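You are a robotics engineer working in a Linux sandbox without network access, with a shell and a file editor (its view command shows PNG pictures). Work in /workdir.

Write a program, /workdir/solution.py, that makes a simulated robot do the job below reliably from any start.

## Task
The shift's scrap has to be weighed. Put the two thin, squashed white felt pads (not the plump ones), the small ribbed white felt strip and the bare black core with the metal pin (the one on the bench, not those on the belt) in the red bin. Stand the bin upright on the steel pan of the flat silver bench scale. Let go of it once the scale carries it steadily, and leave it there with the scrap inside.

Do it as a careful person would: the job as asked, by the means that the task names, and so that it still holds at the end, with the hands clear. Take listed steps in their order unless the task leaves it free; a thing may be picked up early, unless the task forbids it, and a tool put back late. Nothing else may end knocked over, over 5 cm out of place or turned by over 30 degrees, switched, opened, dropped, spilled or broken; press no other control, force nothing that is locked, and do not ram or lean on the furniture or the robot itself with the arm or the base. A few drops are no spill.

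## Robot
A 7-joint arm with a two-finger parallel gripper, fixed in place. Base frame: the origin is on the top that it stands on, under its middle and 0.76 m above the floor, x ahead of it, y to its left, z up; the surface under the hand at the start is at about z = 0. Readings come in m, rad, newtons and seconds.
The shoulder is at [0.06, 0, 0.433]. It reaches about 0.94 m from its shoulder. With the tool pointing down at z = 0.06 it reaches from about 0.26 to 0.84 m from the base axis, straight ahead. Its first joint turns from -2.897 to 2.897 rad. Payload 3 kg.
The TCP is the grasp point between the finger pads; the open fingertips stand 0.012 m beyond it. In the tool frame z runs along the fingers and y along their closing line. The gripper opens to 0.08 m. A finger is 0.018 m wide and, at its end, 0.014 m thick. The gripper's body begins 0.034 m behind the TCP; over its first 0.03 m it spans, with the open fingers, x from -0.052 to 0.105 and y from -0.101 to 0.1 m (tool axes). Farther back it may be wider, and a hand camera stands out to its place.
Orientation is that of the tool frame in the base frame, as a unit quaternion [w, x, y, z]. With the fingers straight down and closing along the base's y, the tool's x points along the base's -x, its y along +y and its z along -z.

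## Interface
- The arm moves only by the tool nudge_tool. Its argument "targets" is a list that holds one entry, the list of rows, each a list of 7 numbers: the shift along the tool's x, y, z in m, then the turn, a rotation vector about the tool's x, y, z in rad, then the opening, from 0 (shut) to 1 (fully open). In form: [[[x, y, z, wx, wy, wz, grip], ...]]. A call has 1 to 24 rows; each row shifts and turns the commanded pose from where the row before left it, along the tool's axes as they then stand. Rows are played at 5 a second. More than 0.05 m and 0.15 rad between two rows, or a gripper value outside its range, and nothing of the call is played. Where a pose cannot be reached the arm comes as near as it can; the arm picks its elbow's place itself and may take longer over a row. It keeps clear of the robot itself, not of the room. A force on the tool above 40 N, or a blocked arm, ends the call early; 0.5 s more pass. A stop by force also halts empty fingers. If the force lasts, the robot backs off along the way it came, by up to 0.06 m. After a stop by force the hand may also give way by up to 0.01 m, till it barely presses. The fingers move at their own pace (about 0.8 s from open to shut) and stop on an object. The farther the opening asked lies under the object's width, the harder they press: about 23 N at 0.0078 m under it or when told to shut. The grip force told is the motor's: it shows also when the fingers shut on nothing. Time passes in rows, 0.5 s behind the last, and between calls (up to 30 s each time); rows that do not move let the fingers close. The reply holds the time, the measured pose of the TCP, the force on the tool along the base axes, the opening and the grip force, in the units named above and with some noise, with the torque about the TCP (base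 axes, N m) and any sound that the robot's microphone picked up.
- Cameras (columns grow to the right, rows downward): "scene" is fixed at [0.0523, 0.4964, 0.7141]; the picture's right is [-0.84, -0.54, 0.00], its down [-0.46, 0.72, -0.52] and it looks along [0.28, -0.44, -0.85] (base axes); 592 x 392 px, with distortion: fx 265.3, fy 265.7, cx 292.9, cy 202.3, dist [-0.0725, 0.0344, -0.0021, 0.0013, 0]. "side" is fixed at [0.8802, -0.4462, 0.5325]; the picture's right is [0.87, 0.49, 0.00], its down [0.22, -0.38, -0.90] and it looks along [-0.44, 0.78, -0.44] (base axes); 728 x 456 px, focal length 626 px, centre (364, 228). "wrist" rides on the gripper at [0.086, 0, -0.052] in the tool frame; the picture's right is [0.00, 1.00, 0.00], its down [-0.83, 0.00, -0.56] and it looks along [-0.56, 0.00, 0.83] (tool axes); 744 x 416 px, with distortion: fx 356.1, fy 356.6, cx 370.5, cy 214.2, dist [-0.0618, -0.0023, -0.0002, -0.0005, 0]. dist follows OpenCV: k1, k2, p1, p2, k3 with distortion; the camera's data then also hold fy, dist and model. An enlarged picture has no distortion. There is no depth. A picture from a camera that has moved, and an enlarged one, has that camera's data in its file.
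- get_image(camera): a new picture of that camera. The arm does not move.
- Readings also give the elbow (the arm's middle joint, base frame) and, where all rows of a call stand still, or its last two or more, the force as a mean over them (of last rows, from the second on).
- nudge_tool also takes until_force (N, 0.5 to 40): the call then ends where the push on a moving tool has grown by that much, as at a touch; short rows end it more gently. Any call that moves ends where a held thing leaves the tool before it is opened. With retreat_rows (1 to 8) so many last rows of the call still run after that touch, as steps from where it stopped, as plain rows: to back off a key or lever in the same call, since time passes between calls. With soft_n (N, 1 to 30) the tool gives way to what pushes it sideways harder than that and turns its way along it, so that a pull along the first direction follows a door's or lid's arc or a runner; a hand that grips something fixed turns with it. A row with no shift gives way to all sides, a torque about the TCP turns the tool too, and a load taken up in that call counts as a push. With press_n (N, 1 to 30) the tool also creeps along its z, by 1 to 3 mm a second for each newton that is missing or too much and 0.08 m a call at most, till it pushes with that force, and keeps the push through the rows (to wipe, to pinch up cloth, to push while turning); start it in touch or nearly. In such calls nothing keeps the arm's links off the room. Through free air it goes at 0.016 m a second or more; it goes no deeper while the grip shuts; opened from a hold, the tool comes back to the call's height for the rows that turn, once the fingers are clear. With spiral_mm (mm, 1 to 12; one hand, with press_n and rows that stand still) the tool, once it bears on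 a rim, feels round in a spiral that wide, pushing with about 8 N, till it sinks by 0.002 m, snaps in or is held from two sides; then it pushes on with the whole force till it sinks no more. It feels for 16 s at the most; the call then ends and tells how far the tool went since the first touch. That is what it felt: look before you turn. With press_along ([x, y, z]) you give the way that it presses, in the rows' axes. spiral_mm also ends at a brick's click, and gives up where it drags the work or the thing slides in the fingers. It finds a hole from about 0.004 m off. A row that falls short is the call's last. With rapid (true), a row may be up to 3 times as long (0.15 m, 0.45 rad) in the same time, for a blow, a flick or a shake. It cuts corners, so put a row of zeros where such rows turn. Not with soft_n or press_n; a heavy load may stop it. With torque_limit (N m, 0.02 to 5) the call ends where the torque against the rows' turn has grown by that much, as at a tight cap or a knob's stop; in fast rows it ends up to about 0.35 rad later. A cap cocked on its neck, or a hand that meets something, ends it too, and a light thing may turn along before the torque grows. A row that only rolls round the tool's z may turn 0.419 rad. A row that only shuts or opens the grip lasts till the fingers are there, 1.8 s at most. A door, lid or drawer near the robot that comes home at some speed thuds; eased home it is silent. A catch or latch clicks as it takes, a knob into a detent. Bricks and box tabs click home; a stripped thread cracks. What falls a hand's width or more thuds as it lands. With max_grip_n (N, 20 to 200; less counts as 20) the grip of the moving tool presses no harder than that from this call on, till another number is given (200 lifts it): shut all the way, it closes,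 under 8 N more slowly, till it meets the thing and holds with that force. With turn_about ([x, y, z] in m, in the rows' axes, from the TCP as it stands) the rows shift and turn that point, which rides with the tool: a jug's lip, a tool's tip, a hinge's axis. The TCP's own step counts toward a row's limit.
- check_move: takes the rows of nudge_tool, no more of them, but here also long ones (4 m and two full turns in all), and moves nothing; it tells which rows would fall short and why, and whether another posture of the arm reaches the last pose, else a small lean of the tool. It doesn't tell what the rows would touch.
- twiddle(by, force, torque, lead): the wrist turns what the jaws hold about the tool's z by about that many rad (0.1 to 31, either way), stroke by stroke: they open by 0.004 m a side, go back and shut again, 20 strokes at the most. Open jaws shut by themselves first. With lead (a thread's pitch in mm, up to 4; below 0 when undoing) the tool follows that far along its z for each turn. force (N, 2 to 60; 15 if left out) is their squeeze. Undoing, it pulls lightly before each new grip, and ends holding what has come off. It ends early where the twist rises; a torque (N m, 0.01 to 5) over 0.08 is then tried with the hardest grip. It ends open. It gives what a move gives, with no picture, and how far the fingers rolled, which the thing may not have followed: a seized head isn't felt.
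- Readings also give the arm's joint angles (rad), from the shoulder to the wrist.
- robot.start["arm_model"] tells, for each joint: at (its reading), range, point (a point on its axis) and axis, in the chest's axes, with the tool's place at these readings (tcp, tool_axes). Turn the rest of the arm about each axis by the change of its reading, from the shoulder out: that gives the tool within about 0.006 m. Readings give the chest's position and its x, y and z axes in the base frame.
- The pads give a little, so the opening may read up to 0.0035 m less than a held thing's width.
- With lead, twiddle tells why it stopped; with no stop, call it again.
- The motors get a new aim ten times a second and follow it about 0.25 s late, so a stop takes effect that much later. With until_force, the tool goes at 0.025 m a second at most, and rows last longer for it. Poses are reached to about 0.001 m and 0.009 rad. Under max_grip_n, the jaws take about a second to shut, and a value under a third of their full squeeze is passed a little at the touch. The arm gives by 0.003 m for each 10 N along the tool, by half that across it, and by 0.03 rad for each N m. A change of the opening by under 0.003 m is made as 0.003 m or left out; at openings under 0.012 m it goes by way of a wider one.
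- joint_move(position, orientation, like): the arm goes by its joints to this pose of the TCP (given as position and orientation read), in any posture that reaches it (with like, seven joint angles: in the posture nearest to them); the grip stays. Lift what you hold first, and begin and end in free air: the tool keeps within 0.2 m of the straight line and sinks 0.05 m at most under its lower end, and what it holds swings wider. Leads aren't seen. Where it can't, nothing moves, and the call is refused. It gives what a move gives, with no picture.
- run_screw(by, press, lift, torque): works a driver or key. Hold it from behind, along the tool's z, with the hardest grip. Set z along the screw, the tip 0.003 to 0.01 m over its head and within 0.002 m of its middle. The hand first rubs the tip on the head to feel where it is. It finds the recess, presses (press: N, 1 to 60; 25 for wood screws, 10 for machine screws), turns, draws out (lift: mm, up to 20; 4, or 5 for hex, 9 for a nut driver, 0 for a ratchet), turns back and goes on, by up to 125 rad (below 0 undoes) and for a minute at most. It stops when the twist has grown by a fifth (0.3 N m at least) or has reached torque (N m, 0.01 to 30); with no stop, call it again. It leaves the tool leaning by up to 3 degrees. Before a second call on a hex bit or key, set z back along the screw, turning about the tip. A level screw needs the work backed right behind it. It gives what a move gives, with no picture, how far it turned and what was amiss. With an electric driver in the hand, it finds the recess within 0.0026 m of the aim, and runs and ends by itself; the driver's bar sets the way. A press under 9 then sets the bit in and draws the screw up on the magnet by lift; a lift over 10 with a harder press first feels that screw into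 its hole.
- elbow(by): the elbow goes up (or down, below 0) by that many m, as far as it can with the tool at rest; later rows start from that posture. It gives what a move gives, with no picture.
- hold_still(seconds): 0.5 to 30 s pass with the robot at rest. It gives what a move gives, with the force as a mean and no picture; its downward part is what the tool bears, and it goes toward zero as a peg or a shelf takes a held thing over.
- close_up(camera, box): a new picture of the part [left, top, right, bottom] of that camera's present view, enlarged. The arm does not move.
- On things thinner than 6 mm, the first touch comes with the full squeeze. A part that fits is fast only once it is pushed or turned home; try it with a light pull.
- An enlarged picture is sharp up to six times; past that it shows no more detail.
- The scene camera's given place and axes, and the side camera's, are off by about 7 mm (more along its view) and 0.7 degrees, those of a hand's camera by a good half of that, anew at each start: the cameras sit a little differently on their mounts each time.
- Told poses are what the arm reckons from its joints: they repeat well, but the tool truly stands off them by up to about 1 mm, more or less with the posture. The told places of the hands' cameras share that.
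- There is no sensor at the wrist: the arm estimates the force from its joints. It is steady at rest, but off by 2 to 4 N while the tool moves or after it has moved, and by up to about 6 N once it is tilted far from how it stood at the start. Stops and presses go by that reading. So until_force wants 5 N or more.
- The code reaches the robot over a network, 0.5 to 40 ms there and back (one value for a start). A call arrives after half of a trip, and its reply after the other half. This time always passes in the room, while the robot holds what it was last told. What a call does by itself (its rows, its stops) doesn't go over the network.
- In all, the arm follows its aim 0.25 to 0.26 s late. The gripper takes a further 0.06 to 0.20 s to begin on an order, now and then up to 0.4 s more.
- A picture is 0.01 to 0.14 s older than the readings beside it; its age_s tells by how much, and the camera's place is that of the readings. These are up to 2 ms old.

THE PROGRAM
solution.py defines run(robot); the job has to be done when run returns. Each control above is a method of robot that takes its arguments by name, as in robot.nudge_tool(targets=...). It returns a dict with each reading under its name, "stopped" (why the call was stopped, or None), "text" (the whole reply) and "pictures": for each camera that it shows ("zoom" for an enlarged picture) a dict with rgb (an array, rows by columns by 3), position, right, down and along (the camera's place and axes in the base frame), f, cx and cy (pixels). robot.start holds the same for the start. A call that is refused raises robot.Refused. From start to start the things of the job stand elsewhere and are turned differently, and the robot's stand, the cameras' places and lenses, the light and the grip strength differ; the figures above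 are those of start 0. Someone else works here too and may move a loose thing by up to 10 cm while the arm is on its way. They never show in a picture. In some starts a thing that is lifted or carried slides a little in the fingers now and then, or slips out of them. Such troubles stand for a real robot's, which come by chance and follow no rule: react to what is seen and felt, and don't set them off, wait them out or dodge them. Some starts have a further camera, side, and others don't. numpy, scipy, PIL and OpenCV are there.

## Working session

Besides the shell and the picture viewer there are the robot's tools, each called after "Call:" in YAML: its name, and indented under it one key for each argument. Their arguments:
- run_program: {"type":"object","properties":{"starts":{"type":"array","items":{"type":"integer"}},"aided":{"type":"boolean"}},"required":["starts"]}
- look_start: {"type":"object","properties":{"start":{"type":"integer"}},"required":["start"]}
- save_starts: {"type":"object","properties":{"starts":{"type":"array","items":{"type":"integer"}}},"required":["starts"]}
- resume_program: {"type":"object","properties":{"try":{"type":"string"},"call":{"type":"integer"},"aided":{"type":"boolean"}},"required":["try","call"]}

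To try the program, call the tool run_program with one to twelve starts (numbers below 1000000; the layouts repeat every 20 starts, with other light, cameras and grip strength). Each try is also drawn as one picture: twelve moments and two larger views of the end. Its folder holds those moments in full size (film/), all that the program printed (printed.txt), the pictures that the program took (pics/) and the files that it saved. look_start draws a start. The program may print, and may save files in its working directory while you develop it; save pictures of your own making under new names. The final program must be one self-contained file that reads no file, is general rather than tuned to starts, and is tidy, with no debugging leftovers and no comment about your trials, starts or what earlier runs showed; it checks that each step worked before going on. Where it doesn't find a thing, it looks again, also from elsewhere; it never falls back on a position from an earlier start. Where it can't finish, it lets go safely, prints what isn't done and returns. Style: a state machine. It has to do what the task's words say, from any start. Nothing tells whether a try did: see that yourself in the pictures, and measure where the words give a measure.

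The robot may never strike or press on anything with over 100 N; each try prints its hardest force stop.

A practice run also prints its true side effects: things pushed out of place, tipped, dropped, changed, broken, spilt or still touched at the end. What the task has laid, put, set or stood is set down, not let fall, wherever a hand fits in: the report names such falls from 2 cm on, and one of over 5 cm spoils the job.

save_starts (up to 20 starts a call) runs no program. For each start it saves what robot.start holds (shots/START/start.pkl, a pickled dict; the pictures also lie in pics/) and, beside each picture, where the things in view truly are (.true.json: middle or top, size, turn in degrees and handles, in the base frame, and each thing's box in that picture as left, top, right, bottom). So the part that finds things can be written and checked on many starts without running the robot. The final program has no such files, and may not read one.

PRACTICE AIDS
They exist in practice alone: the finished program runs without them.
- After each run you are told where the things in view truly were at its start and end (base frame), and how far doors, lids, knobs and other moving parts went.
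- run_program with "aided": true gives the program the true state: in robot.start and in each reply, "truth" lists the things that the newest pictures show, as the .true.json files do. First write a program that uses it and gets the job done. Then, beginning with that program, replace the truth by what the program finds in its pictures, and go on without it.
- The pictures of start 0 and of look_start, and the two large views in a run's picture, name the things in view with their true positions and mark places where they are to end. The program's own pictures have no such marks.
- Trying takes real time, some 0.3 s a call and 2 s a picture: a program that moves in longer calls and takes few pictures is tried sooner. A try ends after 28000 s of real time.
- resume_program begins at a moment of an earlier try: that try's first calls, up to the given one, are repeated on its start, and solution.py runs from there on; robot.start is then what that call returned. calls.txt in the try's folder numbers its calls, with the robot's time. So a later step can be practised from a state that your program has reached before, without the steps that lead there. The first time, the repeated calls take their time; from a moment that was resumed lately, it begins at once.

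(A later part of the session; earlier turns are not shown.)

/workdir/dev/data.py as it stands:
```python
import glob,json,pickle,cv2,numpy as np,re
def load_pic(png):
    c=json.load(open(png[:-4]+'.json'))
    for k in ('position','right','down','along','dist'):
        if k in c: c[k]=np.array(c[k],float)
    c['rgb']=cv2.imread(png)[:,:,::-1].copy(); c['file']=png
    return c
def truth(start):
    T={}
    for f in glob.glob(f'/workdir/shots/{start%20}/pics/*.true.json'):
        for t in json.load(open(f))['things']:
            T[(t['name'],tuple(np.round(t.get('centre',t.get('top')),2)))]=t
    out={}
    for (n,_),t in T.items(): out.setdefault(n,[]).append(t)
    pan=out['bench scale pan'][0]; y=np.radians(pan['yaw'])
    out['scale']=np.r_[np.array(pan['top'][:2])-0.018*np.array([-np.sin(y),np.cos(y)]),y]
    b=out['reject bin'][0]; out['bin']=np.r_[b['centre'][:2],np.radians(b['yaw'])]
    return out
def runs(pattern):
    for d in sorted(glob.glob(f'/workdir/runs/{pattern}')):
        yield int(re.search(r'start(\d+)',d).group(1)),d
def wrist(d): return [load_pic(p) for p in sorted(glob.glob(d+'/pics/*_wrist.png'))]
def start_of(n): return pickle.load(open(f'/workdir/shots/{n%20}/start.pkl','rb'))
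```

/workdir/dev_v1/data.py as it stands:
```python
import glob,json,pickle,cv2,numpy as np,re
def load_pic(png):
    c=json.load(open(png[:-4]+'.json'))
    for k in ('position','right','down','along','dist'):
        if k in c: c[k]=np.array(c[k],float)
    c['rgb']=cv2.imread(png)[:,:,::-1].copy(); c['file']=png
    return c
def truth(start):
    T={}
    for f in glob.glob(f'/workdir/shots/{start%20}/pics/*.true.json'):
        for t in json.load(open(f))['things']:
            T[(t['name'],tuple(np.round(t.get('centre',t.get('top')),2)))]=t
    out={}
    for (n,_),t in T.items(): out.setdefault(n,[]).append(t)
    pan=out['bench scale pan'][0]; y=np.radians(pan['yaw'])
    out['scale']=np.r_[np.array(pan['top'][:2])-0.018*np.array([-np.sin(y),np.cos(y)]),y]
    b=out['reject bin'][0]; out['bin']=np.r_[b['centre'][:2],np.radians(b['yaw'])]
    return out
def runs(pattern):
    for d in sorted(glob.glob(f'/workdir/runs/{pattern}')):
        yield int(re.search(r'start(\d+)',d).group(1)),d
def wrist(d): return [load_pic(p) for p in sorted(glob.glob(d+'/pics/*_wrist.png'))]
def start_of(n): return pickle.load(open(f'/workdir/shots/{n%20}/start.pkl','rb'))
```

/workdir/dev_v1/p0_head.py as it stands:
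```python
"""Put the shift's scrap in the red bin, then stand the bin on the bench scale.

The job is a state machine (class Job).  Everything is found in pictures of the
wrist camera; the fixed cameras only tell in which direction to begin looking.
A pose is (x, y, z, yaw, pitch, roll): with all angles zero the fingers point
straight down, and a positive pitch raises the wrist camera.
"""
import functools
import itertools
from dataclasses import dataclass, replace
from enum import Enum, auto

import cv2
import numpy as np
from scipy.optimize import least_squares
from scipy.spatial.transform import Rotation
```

```bash
cd /workdir && cat dev/shots.py dev/felt_eval.py
```

```text
import sys; sys.path.insert(0,'/workdir/dev')
from data import *
for p in ('p0_head','p1_kin','p2b_hand','p3_view','p4_things','p5_terrain','p6_plan'): exec(open(f'/workdir/dev/{p}.py').read())
np.set_printoptions(suppress=True,linewidth=200,precision=3)
def shots(d):
    d='/workdir/runs/'+d if '/' not in d else d
    out=[]; f=open(d+'/shots.pkl','rb')
    while True:
        try: out.append(pickle.load(f))
        except EOFError: break
    files=sorted(glob.glob(d+'/pics/*_wrist.png'))[-len(out):]
    mount=next((s['mount'] for s in out if s['mount'] is not None),np.zeros(6))
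    for s,fn in zip(out,files): s['file']=fn; s['mount']=mount; s['k']=fn.split('/')[-1][:-10]
    return out
def view(s):
    solids=finger_solids(s['opening'])+([] if s['load'] is None else [s['load']])
    return View(load_pic(s['file']),s['mount'],[in_base(x,s['pose']) for x in solids])
def survey_scene(S,n=8):
    V=[view(s) for s in S[:n]]; sc=Scene(); sc.put_bin(S[n]['bin']); sc.put_scale(S[n]['scale'])
    for v in V: sc.note(v)
    return sc,V
import sys; sys.path.insert(0,'dev')
from shots import *
for _,d in runs(sys.argv[1]):
    S=shots(d); hist=[]
    for s in S:
        if s['holding_bin'] or s['load'] is not None or not s['truth']: continue
        F=sightings(view(s))
        for t in s['truth']:
            if t['name'] in ('crushed pad','ribbed felt strip') and t['centre'][2]<0.02:
                c=np.array(t['centre'][:2])
                for f in F:
                    if np.linalg.norm(f.xy-c)<0.02 and f.kind=='felt' and f.whole:
                        before=sorted([h for h in hist if np.linalg.norm(h.xy-f.xy)<0.01],key=lambda h:h.distance)[:2]; hist.append(f)
                        if f.distance<0.26:
                            p=measure(f,*before)
                            print(d[-7:],s['k'],t['name'][:3],((p.place[:2]-c)*1000).round(1),round(np.degrees(wrap(p.place[2]-np.radians(t['yaw']),np.pi))),(p.size*1000).round(1),round(p.misfit,2),round(f.distance,2),[round(b.distance,2) for b in before])
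```

```bash
cd /workdir; ls; ls dev; cat build.sh; wc -l dev/p*.py
```

```text
build.sh
dev
dev_v1
lg.sh
odd.sh
pics
runs
sheet.py
shots
solution.py
start0
truth_list.py
viz
calib.pkl
calib.py
calib2.py
carry_test.py
collect.py
data.py
deep.py
exp.sh
felt_eval.py
handfit.py
mini.py
mont.py
p0_head.py
p1_kin.py
p2_arm.py
p2b_hand.py
p3_view.py
p4_things.py
p5_terrain.py
p6_plan.py
p7_job.py
p8_debug.py
pics_at.py
pics_of.py
plan_test.py
replay.py
scrap_test.py
shots.py
sight_eval.py
stats.py
sub.py
terr_test.py
vis_test.py
cd /workdir; P="dev/p0_head.py dev/p1_kin.py dev/p2_arm.py dev/p2b_hand.py dev/p3_view.py dev/p4_things.py dev/p5_terrain.py dev/p6_plan.py dev/p7_job.py"
[ "$1" = final ] || P="$P dev/p8_debug.py"
cat $P > solution.py; python -c "import solution"; wc -l solution.py
   17 dev/p0_head.py
  129 dev/p1_kin.py
  102 dev/p2_arm.py
   41 dev/p2b_hand.py
  147 dev/p3_view.py
  346 dev/p4_things.py
  133 dev/p5_terrain.py
  239 dev/p6_plan.py
  550 dev/p7_job.py
   56 dev/p8_debug.py
   10 dev/pics_at.py
   17 dev/pics_of.py
   26 dev/plan_test.py
 1813 total
```

```bash
cd /workdir; cat dev/p0_head.py dev/p1_kin.py dev/p2_arm.py dev/p2b_hand.py
```

```text
"""Put the shift's scrap in the red bin, then stand the bin on the bench scale.

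The job is a state machine (class Job).  Everything is found in pictures of the
wrist camera; the fixed cameras only tell in which direction to begin looking.
A pose is (x, y, z, yaw, pitch, roll): with all angles zero the fingers point
straight down, and a positive pitch raises the wrist camera.
"""
import functools
import itertools
from dataclasses import dataclass, replace
from enum import Enum, auto

import cv2
import numpy as np
from scipy.optimize import least_squares
from scipy.spatial.transform import Rotation


# ---------------------------------------------------------------- geometry

FINGERS_DOWN = np.diag([-1.0, 1.0, -1.0])
FULL_OPENING = 0.08


def wrap(angle, period=2 * np.pi):
    return (angle + period / 2) % period - period / 2


def heading(angle):
    return np.stack([np.cos(angle), np.sin(angle)], axis=-1)


def turn_matrix(angle):
    return np.array([[np.cos(angle), -np.sin(angle)], [np.sin(angle), np.cos(angle)]])


def tool_axes(poses):
    """The tool's rotation matrix for one pose or for each of many."""
    angles = np.asarray(poses, float)[..., 3:] * [-1, 1, 1]
    return FINGERS_DOWN @ Rotation.from_euler("ZYX", angles).as_matrix()


def pose_from(position, axes):
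    angles = Rotation.from_matrix(FINGERS_DOWN @ axes).as_euler("ZYX")
    return np.r_[position, angles * [-1, 1, 1]]


def shifted(pose, offset):
    return np.asarray(pose, float) + np.r_[offset, 0, 0, 0]


def raised(pose, height):
    """The same pose with the tool at that height."""
    return shifted(pose, [0, 0, height - pose[2]])


def rotation_about(axis, angles):
    return Rotation.from_rotvec(np.outer(angles, axis)).as_matrix()


class Kinematics:
    """The arm's joints, as the robot describes them at the start."""

    EASY_POSTURE = np.array([0.0, 0.4, 0.0, 1.9, 0.0, 0.84, 0.0])
    STRAIGHT_ELBOW = 0.58
    LIMIT_MARGIN = 0.06

    def __init__(self, start):
        model = start["arm_model"]
        chest, axes = np.array(start["chest position"]), np.array(start["chest axes"])
        self.zero = np.array(model["at"])
        self.points = chest + np.array(model["point"]) @ axes
        self.axes = np.array(model["axis"]) @ axes
        self.axes /= np.linalg.norm(self.axes, axis=1, keepdims=True)
        self.tcp = chest + np.array(model["tcp"]) @ axes
        self.tool = (np.array(model["tool_axes"]) @ axes).T
        limits = np.array(model["range"])
        self.low, self.high = limits[:, 0] + self.LIMIT_MARGIN, limits[:, 1] - self.LIMIT_MARGIN
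        self.low[3] = self.STRAIGHT_ELBOW
        self.shoulder = self.points[1]

    def polar(self, xy):
        """Bearing and distance of points from the first joint's axis."""
        offset = np.asarray(xy)[..., :2] - self.shoulder[:2]
        return np.arctan2(offset[..., 1], offset[..., 0]), np.linalg.norm(offset, axis=-1)

    def at(self, bearing, distance):
        return self.shoulder[:2] + np.asarray(distance)[..., None] * heading(bearing)

    def twist(self, poses):
        """About where the last joint stands at these poses, within its range."""
        middle = (self.low[6] + self.high[6]) / 2
        return middle + wrap(self.polar(poses)[0] - poses[..., 3] - middle)

    def forward(self, joints):
        """Joint points, joint axes, TCP and tool axes for each row of joint angles."""
        turn, shift = np.tile(np.eye(3), (len(joints), 1, 1)), np.zeros((len(joints), 3))
        points, axes = [], []
        for point, axis, angles in zip(self.points, self.axes, (joints - self.zero).T):
            points.append(turn @ point + shift)
            axes.append(turn @ axis)
            turn = turn @ rotation_about(axis, angles)
            shift = points[-1] - turn @ point
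        return np.stack(points, 1), np.stack(axes, 1), turn @ self.tcp + shift, turn @ self.tool

    def inverse(self, poses):
        """Joint angles with the elbow up for each pose, and whether they reach it."""
        poses = np.atleast_2d(poses)
        goal_axes = tool_axes(poses)
        easy = np.tile(self.EASY_POSTURE, (len(poses), 1))
        easy[:, 0], easy[:, 6] = self.polar(poses)[0], self.twist(poses)
        joints = np.clip(easy, self.low, self.high)
        for pull in [1e-3] * 12 + [1e-4] * 6 + [0.0] * 14:
            points, axes, tcp, tool = self.forward(joints)
            off_angle = Rotation.from_matrix(goal_axes @ tool.transpose(0, 2, 1)).as_rotvec()
            error = np.concatenate([poses[:, :3] - tcp, 0.2 * off_angle], axis=1)
            columns = np.concatenate([np.cross(axes, tcp[:, None] - points), 0.2 * axes], axis=2)
            spring = pull * np.array([0, 0, 1, 0, 0.3, 0, 0])
            slope = (columns @ error[..., None])[..., 0] + spring * (easy - joints)
            pinned = ((joints <= self.low) & (slope < 0)) | ((joints >= self.high) & (slope > 0))
            stiffness = (spring + pull + 2e-5 + 1e3 * pinned)[..., None] * np.eye(7)
            step = np.linalg.solve(columns @ columns.transpose(0, 2, 1) + stiffness, slope[..., None])[..., 0]
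            step /= np.maximum(1, np.abs(step).max(axis=1, keepdims=True) / 0.4)
            joints = np.clip(joints + step, self.low, self.high)
        return joints, np.linalg.norm(error, axis=1) < 6e-4

    def strain(self, joints):
        """How awkward postures are: near the joints' limits, or with the elbow swung out."""
        room = np.minimum(joints - self.low, self.high - joints)
        return (np.maximum(0, 1 - room / 0.35) ** 2).sum(axis=1) + 0.5 * joints[:, 2] ** 2 + 0.1 * joints[:, 4] ** 2

    def arc(self, start, end, count=16):
        """Poses from one to the other, swung round the base with the wrist kept within its range."""
        ends = np.array([start, end], float)
        bearing, distance = self.polar(ends)
        values = np.column_stack([bearing, distance, ends[:, 2], self.twist(ends), ends[:, 4:]])
        way = np.linspace(values[0], values[1], count)
        return np.column_stack([self.at(way[:, 0], way[:, 1]), way[:, 2], way[:, 0] - way[:, 3], way[:, 4:]])


def line(start, end, count=8):
    """Poses on the straight way from one to the other."""
    step = np.subtract(end, start)
    step[3:] = wrap(step[3:])
    return np.linspace(start, start + step, count)


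# ---------------------------------------------------------------- moving

class Arm:
    """Plays ways of poses as rows, and keeps the last readings."""

    MAX_ROWS = 24

    def __init__(self, robot):
        self.robot = robot
        self.readings = robot.start
        self.grip = robot.start["opening"]
        self.pose = self.measured

    @property
    def measured(self):
        w, x, y, z = self.readings["orientation"]
        return pose_from(self.readings["position"], Rotation.from_quat([x, y, z, w]).as_matrix())

    @property
    def joints(self):
        return np.array(self.readings["joint angles"])

    @property
    def opening(self):
        return self.readings["opening"]

    @property
    def squeeze(self):
        return self.readings["grasp_force"]

    def rows(self, poses):
        axes = tool_axes(poses)
        back = axes[:-1].transpose(0, 2, 1)
        shifts = (back @ np.diff(poses[:, :3], axis=0)[..., None])[..., 0]
        turns = Rotation.from_matrix(back @ axes[1:]).as_rotvec()
        grips = np.full(len(shifts), np.clip(self.grip / FULL_OPENING, 0, 1))
        return np.column_stack([shifts, turns, grips]).tolist()

    def settle(self, reply, aim):
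        """Takes in a move's reply; tells whether the tool arrived."""
        self.readings = reply
        miss = np.linalg.norm(self.measured[:3] - aim[:3])
        askew = Rotation.from_matrix(tool_axes(aim).T @ tool_axes(self.measured)).magnitude()
        arrived = not reply["stopped"] and miss < 0.004 and askew < 0.03
        self.pose = np.array(aim) if arrived else self.measured
        return arrived

    def follow(self, way, pace=0.04, **options):
        """Moves along the way, at most `pace` m a row, easing in and out."""
        way = np.vstack([self.pose, way])
        way[:, 3:] = np.unwrap(way[:, 3:], axis=0)
        steps = np.diff(way, axis=0)
        lengths = np.maximum(np.linalg.norm(steps[:, :3], axis=1) / pace, np.linalg.norm(steps[:, 3:], axis=1) / 0.12)
        progress = np.r_[0, np.cumsum(lengths + 1e-9)]
        calls = int(np.ceil(progress[-1] / (self.MAX_ROWS - 3)))
        for begin, end in itertools.pairwise(np.linspace(0, progress[-1], calls + 1)):
            count = int(np.ceil(end - begin)) + (2 if end - begin > 1.5 else 0)
            speeds = np.minimum(3, np.minimum(np.arange(1, count + 1), np.arange(count, 0, -1)))
            marks = begin + (end - begin) * np.cumsum(speeds) / speeds.sum()
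            poses = np.column_stack([np.interp(marks, progress, column) for column in way.T])
            rows = self.rows(np.vstack([self.pose, poses]))
            if not self.settle(self.robot.nudge_tool(targets=[rows], **options), poses[-1]):
                return False
        return True

    def swing(self, pose, joints):
        """Goes by the joints to the pose, in the given posture."""
        x, y, z, w = Rotation.from_matrix(tool_axes(pose)).as_quat().tolist()
        try:
            reply = self.robot.joint_move(position=pose[:3].tolist(), orientation=[w, x, y, z], like=joints.tolist())
        except self.robot.Refused:
            return False
        return self.settle(reply, pose)

    def can_follow(self, way):
        """Asks the robot whether it reaches each of these poses in turn."""
        reply = self.robot.check_move(targets=[self.rows(np.vstack([self.pose, way]))])
        return "would fall short" not in reply

        self.grip = opening
        self.settle(self.robot.nudge_tool(targets=[self.rows(np.array([self.pose, self.pose]))]), self.pose)

    def close_on(self, width):
        """Closes only so far that the fingers bear on a thing that wide; felt pops out under a hard squeeze."""
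        for under in (0.007, 0.012):
            self.set_grip(max(width - under, 0.0))
            self.wait(1.0)
            if self.squeeze > 2:
                return True
        return False

    def raise_elbow(self):
        """Brings the elbow back up where it has swung out sideways."""
        sideways = heading(np.arctan2(self.pose[1], self.pose[0]) + np.pi / 2)
        if abs(sideways @ self.readings["elbow"][:2]) > 0.17:
            self.settle(self.robot.elbow(by=0.2), self.pose)

    def wait(self, seconds):
        self.readings = self.robot.hold_still(seconds=seconds)


# ---------------------------------------------------------------- the hand

def wire_frame(levels, spacing=0.008):
    """Points on the edges of a solid given by its cross-sections (x0, x1, y0, y1, z)."""
    rims = [np.array([[x0, y0, z], [x1, y0, z], [x1, y1, z], [x0, y1, z]]) for x0, x1, y0, y1, z in levels]
    edges = [(rim[k - 1], rim[k]) for rim in rims for k in range(4)]
    edges += [pair for lower, upper in itertools.pairwise(rims) for pair in zip(lower, upper)]
    return np.vstack([np.linspace(a, b, int(np.linalg.norm(a - b) / spacing) + 2)[:-1] for a, b in edges])


FINGER = wire_frame([(-0.009, 0.009, 0.0, 0.014, 0.012), (-0.009, 0.009, 0.0, 0.014, -0.006),
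                     (-0.0105, 0.0105, 0.012, 0.026, -0.034)], spacing=0.015)


def finger_solids(opening):
    """The two fingers in the tool's axes, at one opening or at each of many."""
    finger = FINGER + np.asarray(opening)[..., None, None] * [0, 0.5, 0]
    return [finger, finger * [1, -1, 1]]


CAMERA_PLACE = np.array([0.086, 0.0, -0.052])
CAMERA_TURN = Rotation.from_euler("y", -0.597).as_matrix()
HAND_BODY = np.vstack([
    wire_frame([(-0.016, 0.016, -0.097, 0.097, -0.034), (-0.02, 0.02, -0.101, 0.101, -0.041),
                (-0.028, 0.028, -0.098, 0.098, -0.085), (-0.031, 0.031, -0.095, 0.101, -0.105)]),
    wire_frame([(-0.052, -0.03, -0.016, 0.016, -0.046), (-0.052, -0.03, -0.016, 0.016, -0.087)]),
    wire_frame([(-0.013, 0.013, -0.013, 0.013, 0.0), (-0.013, 0.013, -0.013, 0.013, -0.026)]) @ CAMERA_TURN.T
    + CAMERA_PLACE,
    np.linspace([0.08, 0.0, -0.06], [0.03, 0.0, -0.085], 8),
    wire_frame([(-0.04, 0.04, -0.09, 0.09, -0.11), (-0.04, 0.04, -0.09, 0.09, -0.145)], spacing=0.02)])


def in_base(points, poses):
    """Points of the tool's frame in the base frame, at one pose or at each of many."""
    return points @ np.swapaxes(tool_axes(poses), -1, -2) + np.asarray(poses)[..., None, :3]


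def in_tool(points, poses):
    return (points - poses[..., None, :3]) @ tool_axes(poses)
```

```bash
cd /workdir; cat dev/p3_view.py dev/p4_things.py
```

```text
# ---------------------------------------------------------------- pictures

def disc(radius):
    return cv2.getStructuringElement(cv2.MORPH_ELLIPSE, (2 * radius + 1, 2 * radius + 1))


def grown(mask, radius):
    return cv2.dilate(mask.astype(np.uint8), disc(radius)) > 0


def shrunk(mask, radius):
    return cv2.erode(mask.astype(np.uint8), disc(radius)) > 0


def opened(mask, radius):
    return grown(shrunk(mask, radius), radius)


def contours_of(mask, least_area=0):
    """The outer contours of a mask's patches as arrays of pixels, the largest first."""
    found, _ = cv2.findContours(mask.astype(np.uint8), cv2.RETR_EXTERNAL, cv2.CHAIN_APPROX_NONE)
    return [c[:, 0] for c in sorted(found, key=cv2.contourArea, reverse=True) if cv2.contourArea(c) >= least_area]


def filled(shape, polygon):
    return cv2.fillPoly(np.zeros(shape, np.uint8), [np.round(polygon).astype(np.int32)], 1) > 0


def beyond_hull(points, corners):
    """How far each point lies outside the convex hull of the corners; negative inside."""
    hull = corners[cv2.convexHull(corners.astype(np.float32), returnPoints=False)[:, 0]]
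    sides = np.roll(hull, -1, axis=0) - hull
    normals = sides[:, ::-1] * [1, -1] / (np.linalg.norm(sides, axis=1, keepdims=True) + 1e-12)
    return (points @ normals.T - (hull * normals).sum(axis=1)).max(axis=1)


class View:
    """One picture with its camera, sorted by colour.

    `mount` corrects the camera's told place (a shift and a turn in its own axes);
    `in_front` lists convex solids, such as the fingers, that hide part of the picture.
    """

    def __init__(self, picture, mount=np.zeros(6), in_front=()):
        told = np.array([picture["right"], picture["down"], picture["along"]], float)
        self.position = np.array(picture["position"]) + mount[:3] @ told
        self.axes = Rotation.from_rotvec(mount[3:]).as_matrix() @ told
        self.focal = np.array([picture["f"], picture.get("fy", picture["f"])])
        self.centre = np.array([picture["cx"], picture["cy"]])
        self.dist = np.array(picture.get("dist", np.zeros(5)), float)
        self.shape = picture["rgb"].shape[:2]

        self.colour = cv2.GaussianBlur(picture["rgb"].astype(np.float32), (0, 0), 0.8) + 4
        red, green, blue = np.moveaxis(self.colour, 2, 0)
        self.bright, self.redness, self.blueness = green, red / green, blue / green
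        self.shown = np.ones(self.shape, bool)
        for solid in in_front:
            self.shown &= ~grown(self.cover(solid), 6)
        self.teal = (self.redness < 0.17) & (green > 70) & self.shown
        self.green = (self.redness < 0.85) & (self.blueness < 1.14) & ~self.teal & self.shown
        self.red = (self.redness > 1.45) & (red > 1.3 * blue) & (np.abs(green - blue) < 0.16 * red) & self.shown
        self.pale = (np.abs(self.redness - 1.04) < 0.19) & (np.abs(self.blueness - 1) < 0.2) & (green > 45) & self.shown

    def edges(self):
        """Where the colour changes as fast as at a thing's edge; round a glare it changes slowly."""
        logs = np.log(self.colour + 20)
        return cv2.morphologyEx(logs, cv2.MORPH_GRADIENT, np.ones((3, 3))).max(axis=2) > 0.1

    def rays(self, points):
        """Points of the room as directions (right, down) at unit depth, and their depths."""
        local = (points - self.position) @ self.axes.T
        return local[..., :2] / np.maximum(local[..., 2:], 0.005), local[..., 2]

    def pixels(self, points):
        rays = self.rays(points)[0]
        rays = rays / np.maximum(1, np.linalg.norm(rays, axis=-1, keepdims=True) / 1.9)
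        x, y = rays[..., 0], rays[..., 1]
        k1, k2, p1, p2, k3 = self.dist
        r2 = x * x + y * y
        radial = 1 + r2 * (k1 + r2 * (k2 + r2 * k3))
        bent = np.stack([x * radial + 2 * p1 * x * y + p2 * (r2 + 2 * x * x),
                         y * radial + 2 * p2 * x * y + p1 * (r2 + 2 * y * y)], axis=-1)
        return bent * self.focal + self.centre

    def rays_of(self, pixels):
        bent = (np.asarray(pixels, float).reshape(-1, 1, 2) - self.centre) / self.focal
        return cv2.undistortPoints(bent, np.eye(3), self.dist)[:, 0]

    def ground(self, pixels, height):
        """Where these pixels lie on the level plane at that height."""
        rays = self.rays_of(pixels)
        ways = np.column_stack([rays, np.ones(len(rays))]) @ self.axes
        return self.position[:2] + ways[:, :2] * (height - self.position[2]) / np.minimum(ways[:, 2:], -0.02)

    def sample(self, layer, points):
        """What a layer of the picture holds at points of the room; zero outside the picture."""
        column, row = np.moveaxis(np.round(self.pixels(points)).astype(int), -1, 0)
        inside = (row >= 0) & (row < self.shape[0]) & (column >= 0) & (column < self.shape[1])
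        return np.where(inside, layer[row * inside, column * inside], layer.dtype.type(0))

    def cover(self, solid):
        """The part of the picture that a convex solid takes up."""
        between = np.linspace(solid[:, None], solid[None], 5).reshape(-1, 3)
        return filled(self.shape, cv2.convexHull(self.pixels(between).astype(np.float32))[:, 0])

    def outline(self, contour, beside=None):
        """The part of a contour that is a thing's own edge, not the picture's or a finger's."""
        free = shrunk(np.pad(self.shown, 1), 3)[1:-1, 1:-1]
        if beside is not None:
            free &= grown(beside, 4)
        kept = contour[free[contour[:, 1], contour[:, 0]]]
        return Outline(self, self.rays_of(kept[::1 + len(kept) // 200])) if len(kept) >= 12 else None


@dataclass
class Outline:
    view: View
    rays: np.ndarray

    def gaps(self, solids):
        """How far (m) each point lies outside the silhouette of these convex solids."""
        gaps = []
        for solid in solids:
            corners, depths = self.view.rays(solid)
            gaps.append(beyond_hull(self.rays, corners) * np.abs(depths).mean())
        return np.min(gaps, axis=0)


def ring(width, length, radius, height, steps=4):
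    """Corner points of a level rectangle with rounded corners."""
    angles = (np.arange(4)[:, None] + np.linspace(0, 1, steps)) * np.pi / 2
    corners = np.array([[1, 1], [-1, 1], [-1, -1], [1, -1]]) * [width / 2 - radius, length / 2 - radius]
    points = (corners[:, None] + radius * heading(angles)).reshape(-1, 2)
    return np.column_stack([points, np.full(len(points), height)])


def placed(points, place):
    """Points of a thing that stands at place = (x, y, yaw, height)."""
    return np.concatenate([points[..., :2] @ turn_matrix(place[2]).T + place[:2], points[..., 2:] + place[3]], axis=-1)


def local(xy, place):
    """Level coordinates of points in the axes of a thing that stands at that place."""
    return (np.asarray(xy)[..., :2] - place[:2]) @ turn_matrix(place[2])


# ---------------------------------------------------------------- the things

BIN_HEIGHT, BIN_FLOOR = 0.085, 0.003
BIN_SIZE, BIN_INSIDE = np.array([0.158, 0.208, BIN_HEIGHT]), np.array([0.139, 0.189])
BIN = [np.vstack([ring(*BIN_SIZE[:2], 0.015, z) for z in (BIN_HEIGHT, BIN_HEIGHT - 0.006)]),
       np.vstack([ring(0.147, 0.197, 0.01, z) for z in (0.08, 0.0)])]

SCALE_HEIGHT = 0.018
SCALE_SIZE = np.array([0.17, 0.22, SCALE_HEIGHT])
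SCALE = [np.vstack([ring(*SCALE_SIZE[:2], 0.02, z) for z in (SCALE_HEIGHT, SCALE_HEIGHT - 0.004)])]
PAN_MIDDLE = np.array([0.0, 0.018, SCALE_HEIGHT])
TARE_BUTTON = np.array([0.055, -0.086, SCALE_HEIGHT + 0.002])


def block(low, high):
    return np.array(list(itertools.product(*zip(low, high))), float)


# The core's origin is the middle of its body, and its pin points along y.
CORE_SIZE = np.array([0.028, 0.042, 0.019])
CORE = [block([-0.0135, -0.02, 0.001], [0.0135, 0.019, 0.016]),
        block([-0.016, 0.018, 0.003], [0.016, 0.022, 0.016]),
        block([-0.001, 0.02, 0.011], [0.001, 0.061, 0.013])]
PAD_SIZE, STRIP_SIZE = np.array([0.028, 0.03, 0.012]), np.array([0.021, 0.03, 0.01])
THICKEST_SCRAP, SAME_PIECE = 0.0155, 0.025


@dataclass
class Fit:
    """A thing's place, with the share of the outline points that agree with it."""
    place: np.ndarray
    support: float
    cost: float


def silhouette_gaps(solids, place, outlines):
    solids = [placed(solid, place) for solid in solids]
    return np.concatenate([outline.gaps(solids) for outline in outlines])


def fit_solids(solids, outlines, guesses):
    """The place on its level at which a rigid thing best fills the outlines."""
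    fits = []
    for guess in guesses:
        def misfit(change):
            gaps = silhouette_gaps(solids, guess + np.r_[change, 0], outlines)
            return np.r_[gaps, change * [0.05, 0.05, 0.005]]

        change = np.zeros(3)
        for loss, tolerance in (("soft_l1", 0.005), ("cauchy", 0.002)):
            result = least_squares(misfit, change, loss=loss, f_scale=tolerance, x_scale=[0.01, 0.01, 0.1], max_nfev=20)
            change = result.x
        fits.append(Fit(guess + np.r_[change, 0], np.mean(np.abs(result.fun[:-3]) < 0.006), result.cost))
    return min(fits, key=lambda fit: fit.cost)


def turned_guesses(xy, count, period):
    return [np.r_[xy, period * k / count, 0] for k in range(count)]


def share_in_view(view, solids, place):
    return view.sample(view.shown, placed(np.vstack(solids), place)).mean()


def ground_area(view, contour, height):
    return cv2.contourArea(view.ground(contour, height).astype(np.float32))


def red_patch(view):
    """The contour of the largest red patch that is big enough to be the bin, or None."""
    for contour in contours_of(opened(view.red, 1), 300)[:3]:
        near = np.linalg.norm(view.ground(contour, 0.05).mean(axis=0)) < 1.3
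        if near and ground_area(view, contour, 0.05) > 0.008:
            return contour
    return None


def bin_outlines(views):
    """The bin's edge in each picture that shows it, without the notches that things before it make."""
    outlines = []
    for view in views:
        contour = red_patch(view)
        if contour is not None:
            rays = view.rays_of(contour)
            outlines.append(view.outline(contour[beyond_hull(rays, rays) > -0.012]))
    return [outline for outline in outlines if outline]


def find_bin(views, scale=None):
    """The bin's place from pictures that show most of it, on the bench or on the scale; or None."""
    patches = [(view, red_patch(view)) for view in views]
    patches = [(view, contour) for view, contour in patches if contour is not None and view.outline(contour)]
    if not patches:
        return None
    view, contour = max(patches, key=lambda patch: len(patch[0].outline(patch[1]).rays) * ground_area(*patch, 0.05))
    fit = fit_solids(BIN, bin_outlines(views), turned_guesses(view.ground(contour, 0.05).mean(axis=0), 4, np.pi))
    if scale is not None and (np.abs(local(fit.place, scale)) < SCALE_SIZE[:2] / 2).all():
        fit = fit_solids(BIN, bin_outlines(views), [np.r_[fit.place[:3], SCALE_HEIGHT]])
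    seen = max(share_in_view(view, BIN, fit.place) for view in views)
    return fit.place if fit.support > 0.6 and seen > 0.6 else None


def confirm(solids, outlines, place, slack):
    """The place corrected by a near look, or None where the thing is no longer there."""
    if not outlines:
        return None
    fit = fit_solids(solids, outlines, [place])
    change = fit.place - place
    return fit.place if fit.support > 0.7 and np.linalg.norm(change[:2]) < slack and abs(change[2]) < 0.15 else None


def steel_mask(view):
    return opened(view.pale & ~grown(view.red, 2), 2)


def scale_outlines(views, place):
    outlines = []
    for view in views:
        if share_in_view(view, SCALE, place) > 0.1:
            mask = steel_mask(view) & view.cover(placed(SCALE[0] * [1.3, 1.25, 1], place))
            bench = view.green & view.cover(placed(SCALE[0] * [1.25, 1.2, 1], place)) & ~grown(mask | view.red, 2)
            outlines += [view.outline(contour, bench) for contour in contours_of(mask, 400)[:4]]
    return [outline for outline in outlines if outline]


def button_contrast(view, place):
    """How much darker than the steel round it the tare button's spot is."""
    circle = np.column_stack([heading(np.linspace(0, 2 * np.pi, 24)), np.zeros(24)])
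    spot, steel = (view.sample(view.bright * view.shown, placed(TARE_BUTTON + radius * circle, place))
                   for radius in (0.0065, 0.016))
    return 1 - np.median(spot) / np.median(steel) if min(spot.min(), steel.min()) > 0 else 0.0


def find_scale(views):
    """The place of the scale: a plain steel rectangle with a dark button at one corner; or None."""
    found = []
    for view in views:
        mask = steel_mask(view)
        for contour in contours_of(mask, 1000):
            outline = view.outline(contour, view.green)
            if not outline or not 0.6 < ground_area(view, contour, SCALE_HEIGHT) / SCALE_SIZE[:2].prod() < 1.6:
                continue
            middle = view.ground(contour, SCALE_HEIGHT).mean(axis=0)
            fit = fit_solids(SCALE, [outline], turned_guesses(middle, 3, np.pi))
            top = view.cover(placed(SCALE[0], fit.place)) & view.shown
            if fit.support < 0.55 or share_in_view(view, SCALE, fit.place) < 0.7 or mask[top].mean() < 0.8:
                continue
            for place in (fit.place, fit.place + [0, 0, np.pi, 0]):
                found.append((fit.support * button_contrast(view, place), place))
    score, place = max(found, key=lambda entry: entry[0], default=(0, None))
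    return fit_solids(SCALE, scale_outlines(views, place), [place]).place if score > 0.1 else None


# Points that the wrist camera sees on the two open fingertips, in its own axes.
FINGERTIPS = np.array([[-0.0505, 0.0318, 0.1006], [0.0507, 0.0318, 0.1006]])
MOUNT_SPREAD = np.array([0.003, 0.003, 0.004, 0.005, 0.006, 0.007])


def fingertip_pixels(views):
    """Where the fingertips show: the patches at the pictures' foot that are green in none of them."""
    fixed = opened(np.all([(view.redness > 0.8) | (view.blueness > 1.14) for view in views], axis=0), 3)
    tips = []
    for expected in views[0].pixels(views[0].position + FINGERTIPS @ views[0].axes).astype(int):
        left, top = expected[0] - 110, expected[1] - 50
        window = fixed[top:, left:left + 220]
        first = np.argmax(window.sum(axis=1) > 25)
        columns = np.nonzero(window[first + 4:first + 40])[1]
        if not 15 < first < 85 or not 1500 < len(columns) < 4000:
            return None
        tips.append([left + columns.mean(), top + first])
    return np.array(tips)


def fit_mount(views, things):
    """How the wrist camera sits on its mount, from the fingertips and from things seen from several sides.

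    `things` lists (solids, place, outlines); the views are corrected as well.
    """
    told = [(view.position, view.axes) for view in views]
    tips, tip_points = fingertip_pixels(views), views[0].position + FINGERTIPS @ views[0].axes

    def misfit(values):
        for view, (position, axes) in zip(views, told):
            view.position, view.axes = position + values[:3] @ axes, Rotation.from_rotvec(values[3:6]).as_matrix() @ axes
        parts = [values[:6] / MOUNT_SPREAD]
        if tips is not None:
            parts.append((views[0].pixels(tip_points) - tips).ravel() / 2.5)
        for (solids, place, outlines), change in zip(things, values[6:].reshape(-1, 4)):
            gaps = silhouette_gaps(solids, place + np.r_[change[:3], 0], outlines) - change[3]
            parts.append(np.tanh(gaps / 0.004) * np.sqrt(600 / len(gaps)))
        return np.concatenate(parts)

    values = least_squares(misfit, np.zeros(6 + 4 * len(things)), x_scale=0.003, max_nfev=20).x
    misfit(values)
    return values[:6]


@dataclass(eq=False)
class Sighting:
    """A small white ("felt") or black ("core") thing in one picture; `whole` if nothing hides or touches it."""
    kind: str
    xy: np.ndarray
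    outline: Outline
    whole: bool

    @property
    def distance(self):
        return np.linalg.norm(self.outline.view.position - np.r_[self.xy, 0])


def patch_kind(bright, pale):
    """What a patch is, by the brightness of its pixels and by which of them are pale; None if it is no scrap."""
    brightest = np.percentile(bright, 92)
    if np.mean(bright < 0.28 * brightest) > 0.07:
        return "core"
    return "felt" if np.mean(pale) > 0.7 and brightest > 110 else None


def sighting_of(view, contour, hidden):
    """The sighting that a patch makes if it is small, sharp-edged and alone on a green ground; else None."""
    xy, area = view.ground(contour, 0.008).mean(axis=0), ground_area(view, contour, 0.008)
    grazing = np.linalg.norm(xy - view.position[:2]) > 2.3 * view.position[2]
    if grazing or not 2.5e-4 < area < 3.5e-3:
        return None
    corner = np.maximum(contour.min(axis=0) - 8, 0)
    crop = np.s_[corner[1]:contour[:, 1].max() + 9, corner[0]:contour[:, 0].max() + 9]
    patch = filled(hidden[crop].shape, contour - corner)
    border = grown(patch, 5) & ~grown(patch, 2)
    ground, inside = border & ~hidden[crop], shrunk(patch, 1)
    if ground.sum() < 0.5 * border.sum() or not inside.any():
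        return None
    if np.mean(view.blueness[crop][ground] > 1.14) > 0.2 or view.teal[crop][ground].mean() > 0.1:
        return None
    sharp = view.edges[contour[:, 1], contour[:, 0]]
    kind = patch_kind(view.bright[crop][inside], view.pale[crop][inside])
    outline = view.outline(contour[sharp], ~grown(hidden, 6))
    if sharp.mean() < 0.85 or not kind or not outline:
        return None
    framed = contour.min() > 2 and (contour.max(axis=0) + 3 < view.shape[::-1]).all()
    return Sighting(kind, xy, outline, framed and ground.sum() > 0.85 * border.sum())


def sightings(view, covered=()):
    """The small things that a picture shows on the bench; the higher thresholds part them from glare."""
    hidden = grown(opened(view.red, 2), 3) | ~view.shown
    for solid in covered:
        hidden |= grown(view.cover(solid), 2)
    found, taken = [], np.zeros(view.shape, bool)
    for threshold in (0.82, 0.88, 0.93, 0.97):
        for contour in contours_of((view.redness > threshold) & ~hidden & ~taken, 30):
            sighting = sighting_of(view, contour, hidden)
            if sighting:
                found.append(sighting)
                taken |= filled(view.shape, contour)
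    return found


def contents(view, place):
    """How many pieces of each kind a picture shows in the bin; one that lies under another is missed."""
    inside = view.cover(placed(ring(*BIN_INSIDE, 0.01, BIN_HEIGHT), place)) & view.shown
    black = (view.redness < 2.2) & (view.bright < 35)
    count = {"felt": 0, "core": 0}
    for contour in contours_of(opened(((view.redness < 1.5) | black) & inside, 1)):
        area, bright = ground_area(view, contour, place[3] + 0.012), view.bright[shrunk(filled(view.shape, contour), 1)]
        if area > 3e-4 and len(bright):
            if np.mean(bright < 0.33 * np.percentile(bright, 92)) > 0.1:
                count["core"] = 1
            else:
                count["felt"] += max(1, round(area / 9e-4))
    return count


@dataclass(frozen=True)
class Scrap:
    """A piece as it lies, with its size along its own axes; `held` are its points in the tool's axes once it is taken."""
    kind: str
    place: np.ndarray
    size: np.ndarray
    misfit: float
    seen: tuple = ()
    held: np.ndarray = None

    @property
    def plump(self):
        return self.kind == "felt" and self.size.min() > THICKEST_SCRAP

    @property
    def corners(self):
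        """Its corner points in the base frame; the first eight are those of its body."""
        solids = CORE if self.kind == "core" else [block(self.size * [-0.5, -0.5, 0], self.size * [0.5, 0.5, 1])]
        return placed(np.vstack(solids), self.place)

    def half_width(self, poses):
        """How far its body stands out from the tool's middle along the closing line, at these poses."""
        return np.abs(in_tool(self.corners[:8], poses)[..., 1]).max(axis=-1)

    def opening_at(self, poses):
        return np.minimum(2 * self.half_width(poses) + 0.02, FULL_OPENING)

    def taken_at(self, pose):
        """The piece in the fingers, once they have closed on it at this pose."""
        points = in_tool(self.corners, pose)
        return replace(self, held=points - [0, points[:8, 1].mean(), 0])


def pillow(size):
    """A lying felt pad: flat at its two ends, rounded along its sides."""
    rim = heading(np.arange(12) * np.pi / 6)
    x, z = (np.sign(rim) * np.abs(rim) ** 0.57).T
    return np.vstack([np.column_stack([x, np.full(12, end), z + 1]) for end in (-1, 1)]) * size / 2


def measure_core(seen):
    fit = fit_solids(CORE, [seen[0].outline], turned_guesses(seen[0].xy, 8, 2 * np.pi))
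    gaps = silhouette_gaps(CORE, fit.place, [seen[0].outline])
    return Scrap("core", fit.place, CORE_SIZE, np.abs(gaps).mean() / 0.003, seen)


def measure_felt(seen):
    """Fits a pillow to the outlines; the first one tells its place."""
    pixel_sizes = [s.distance / s.outline.view.focal[0] for s in seen]

    def misfit(values):
        shifts = np.r_[0, 0, values[6:]].reshape(-1, 2)
        usual = min((PAD_SIZE, STRIP_SIZE), key=lambda size: abs(size[0] - values[3]))
        parts = [(values[3:6] - usual) / [0.003, 0.003, 0.004], values[6:] / 0.002]
        for sighting, pixel, shift in zip(seen, pixel_sizes, shifts):
            place = np.r_[values[:2] + shift, values[2], 0]
            gaps = silhouette_gaps([pillow(values[3:6])], place, [sighting.outline]) - 0.5 * pixel
            parts.append(gaps / (pixel + 0.0003) * np.sqrt(30 / len(gaps)))
        return np.concatenate(parts)

    guesses = [np.r_[seen[0].xy, yaw, PAD_SIZE, np.zeros(2 * len(seen) - 2)] for yaw in np.arange(4) * np.pi / 4]
    scales = np.r_[0.002, 0.002, 0.1, np.full(2 * len(seen) + 1, 0.002)]
    best = min((least_squares(misfit, guess, loss="soft_l1", x_scale=scales, max_nfev=20) for guess in guesses),
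               key=lambda result: result.cost)
    size = np.abs(best.x[3:6])
    off_size = min(np.linalg.norm(np.sort(size) - np.sort(wanted)) for wanted in (PAD_SIZE, STRIP_SIZE))
    return Scrap("felt", np.r_[best.x[:3], 0], size, off_size / 0.007, seen)


@functools.cache
def measure(*seen):
    """The piece that these sightings show, the nearest one first."""
    return measure_core(seen) if seen[0].kind == "core" else measure_felt(seen)
```

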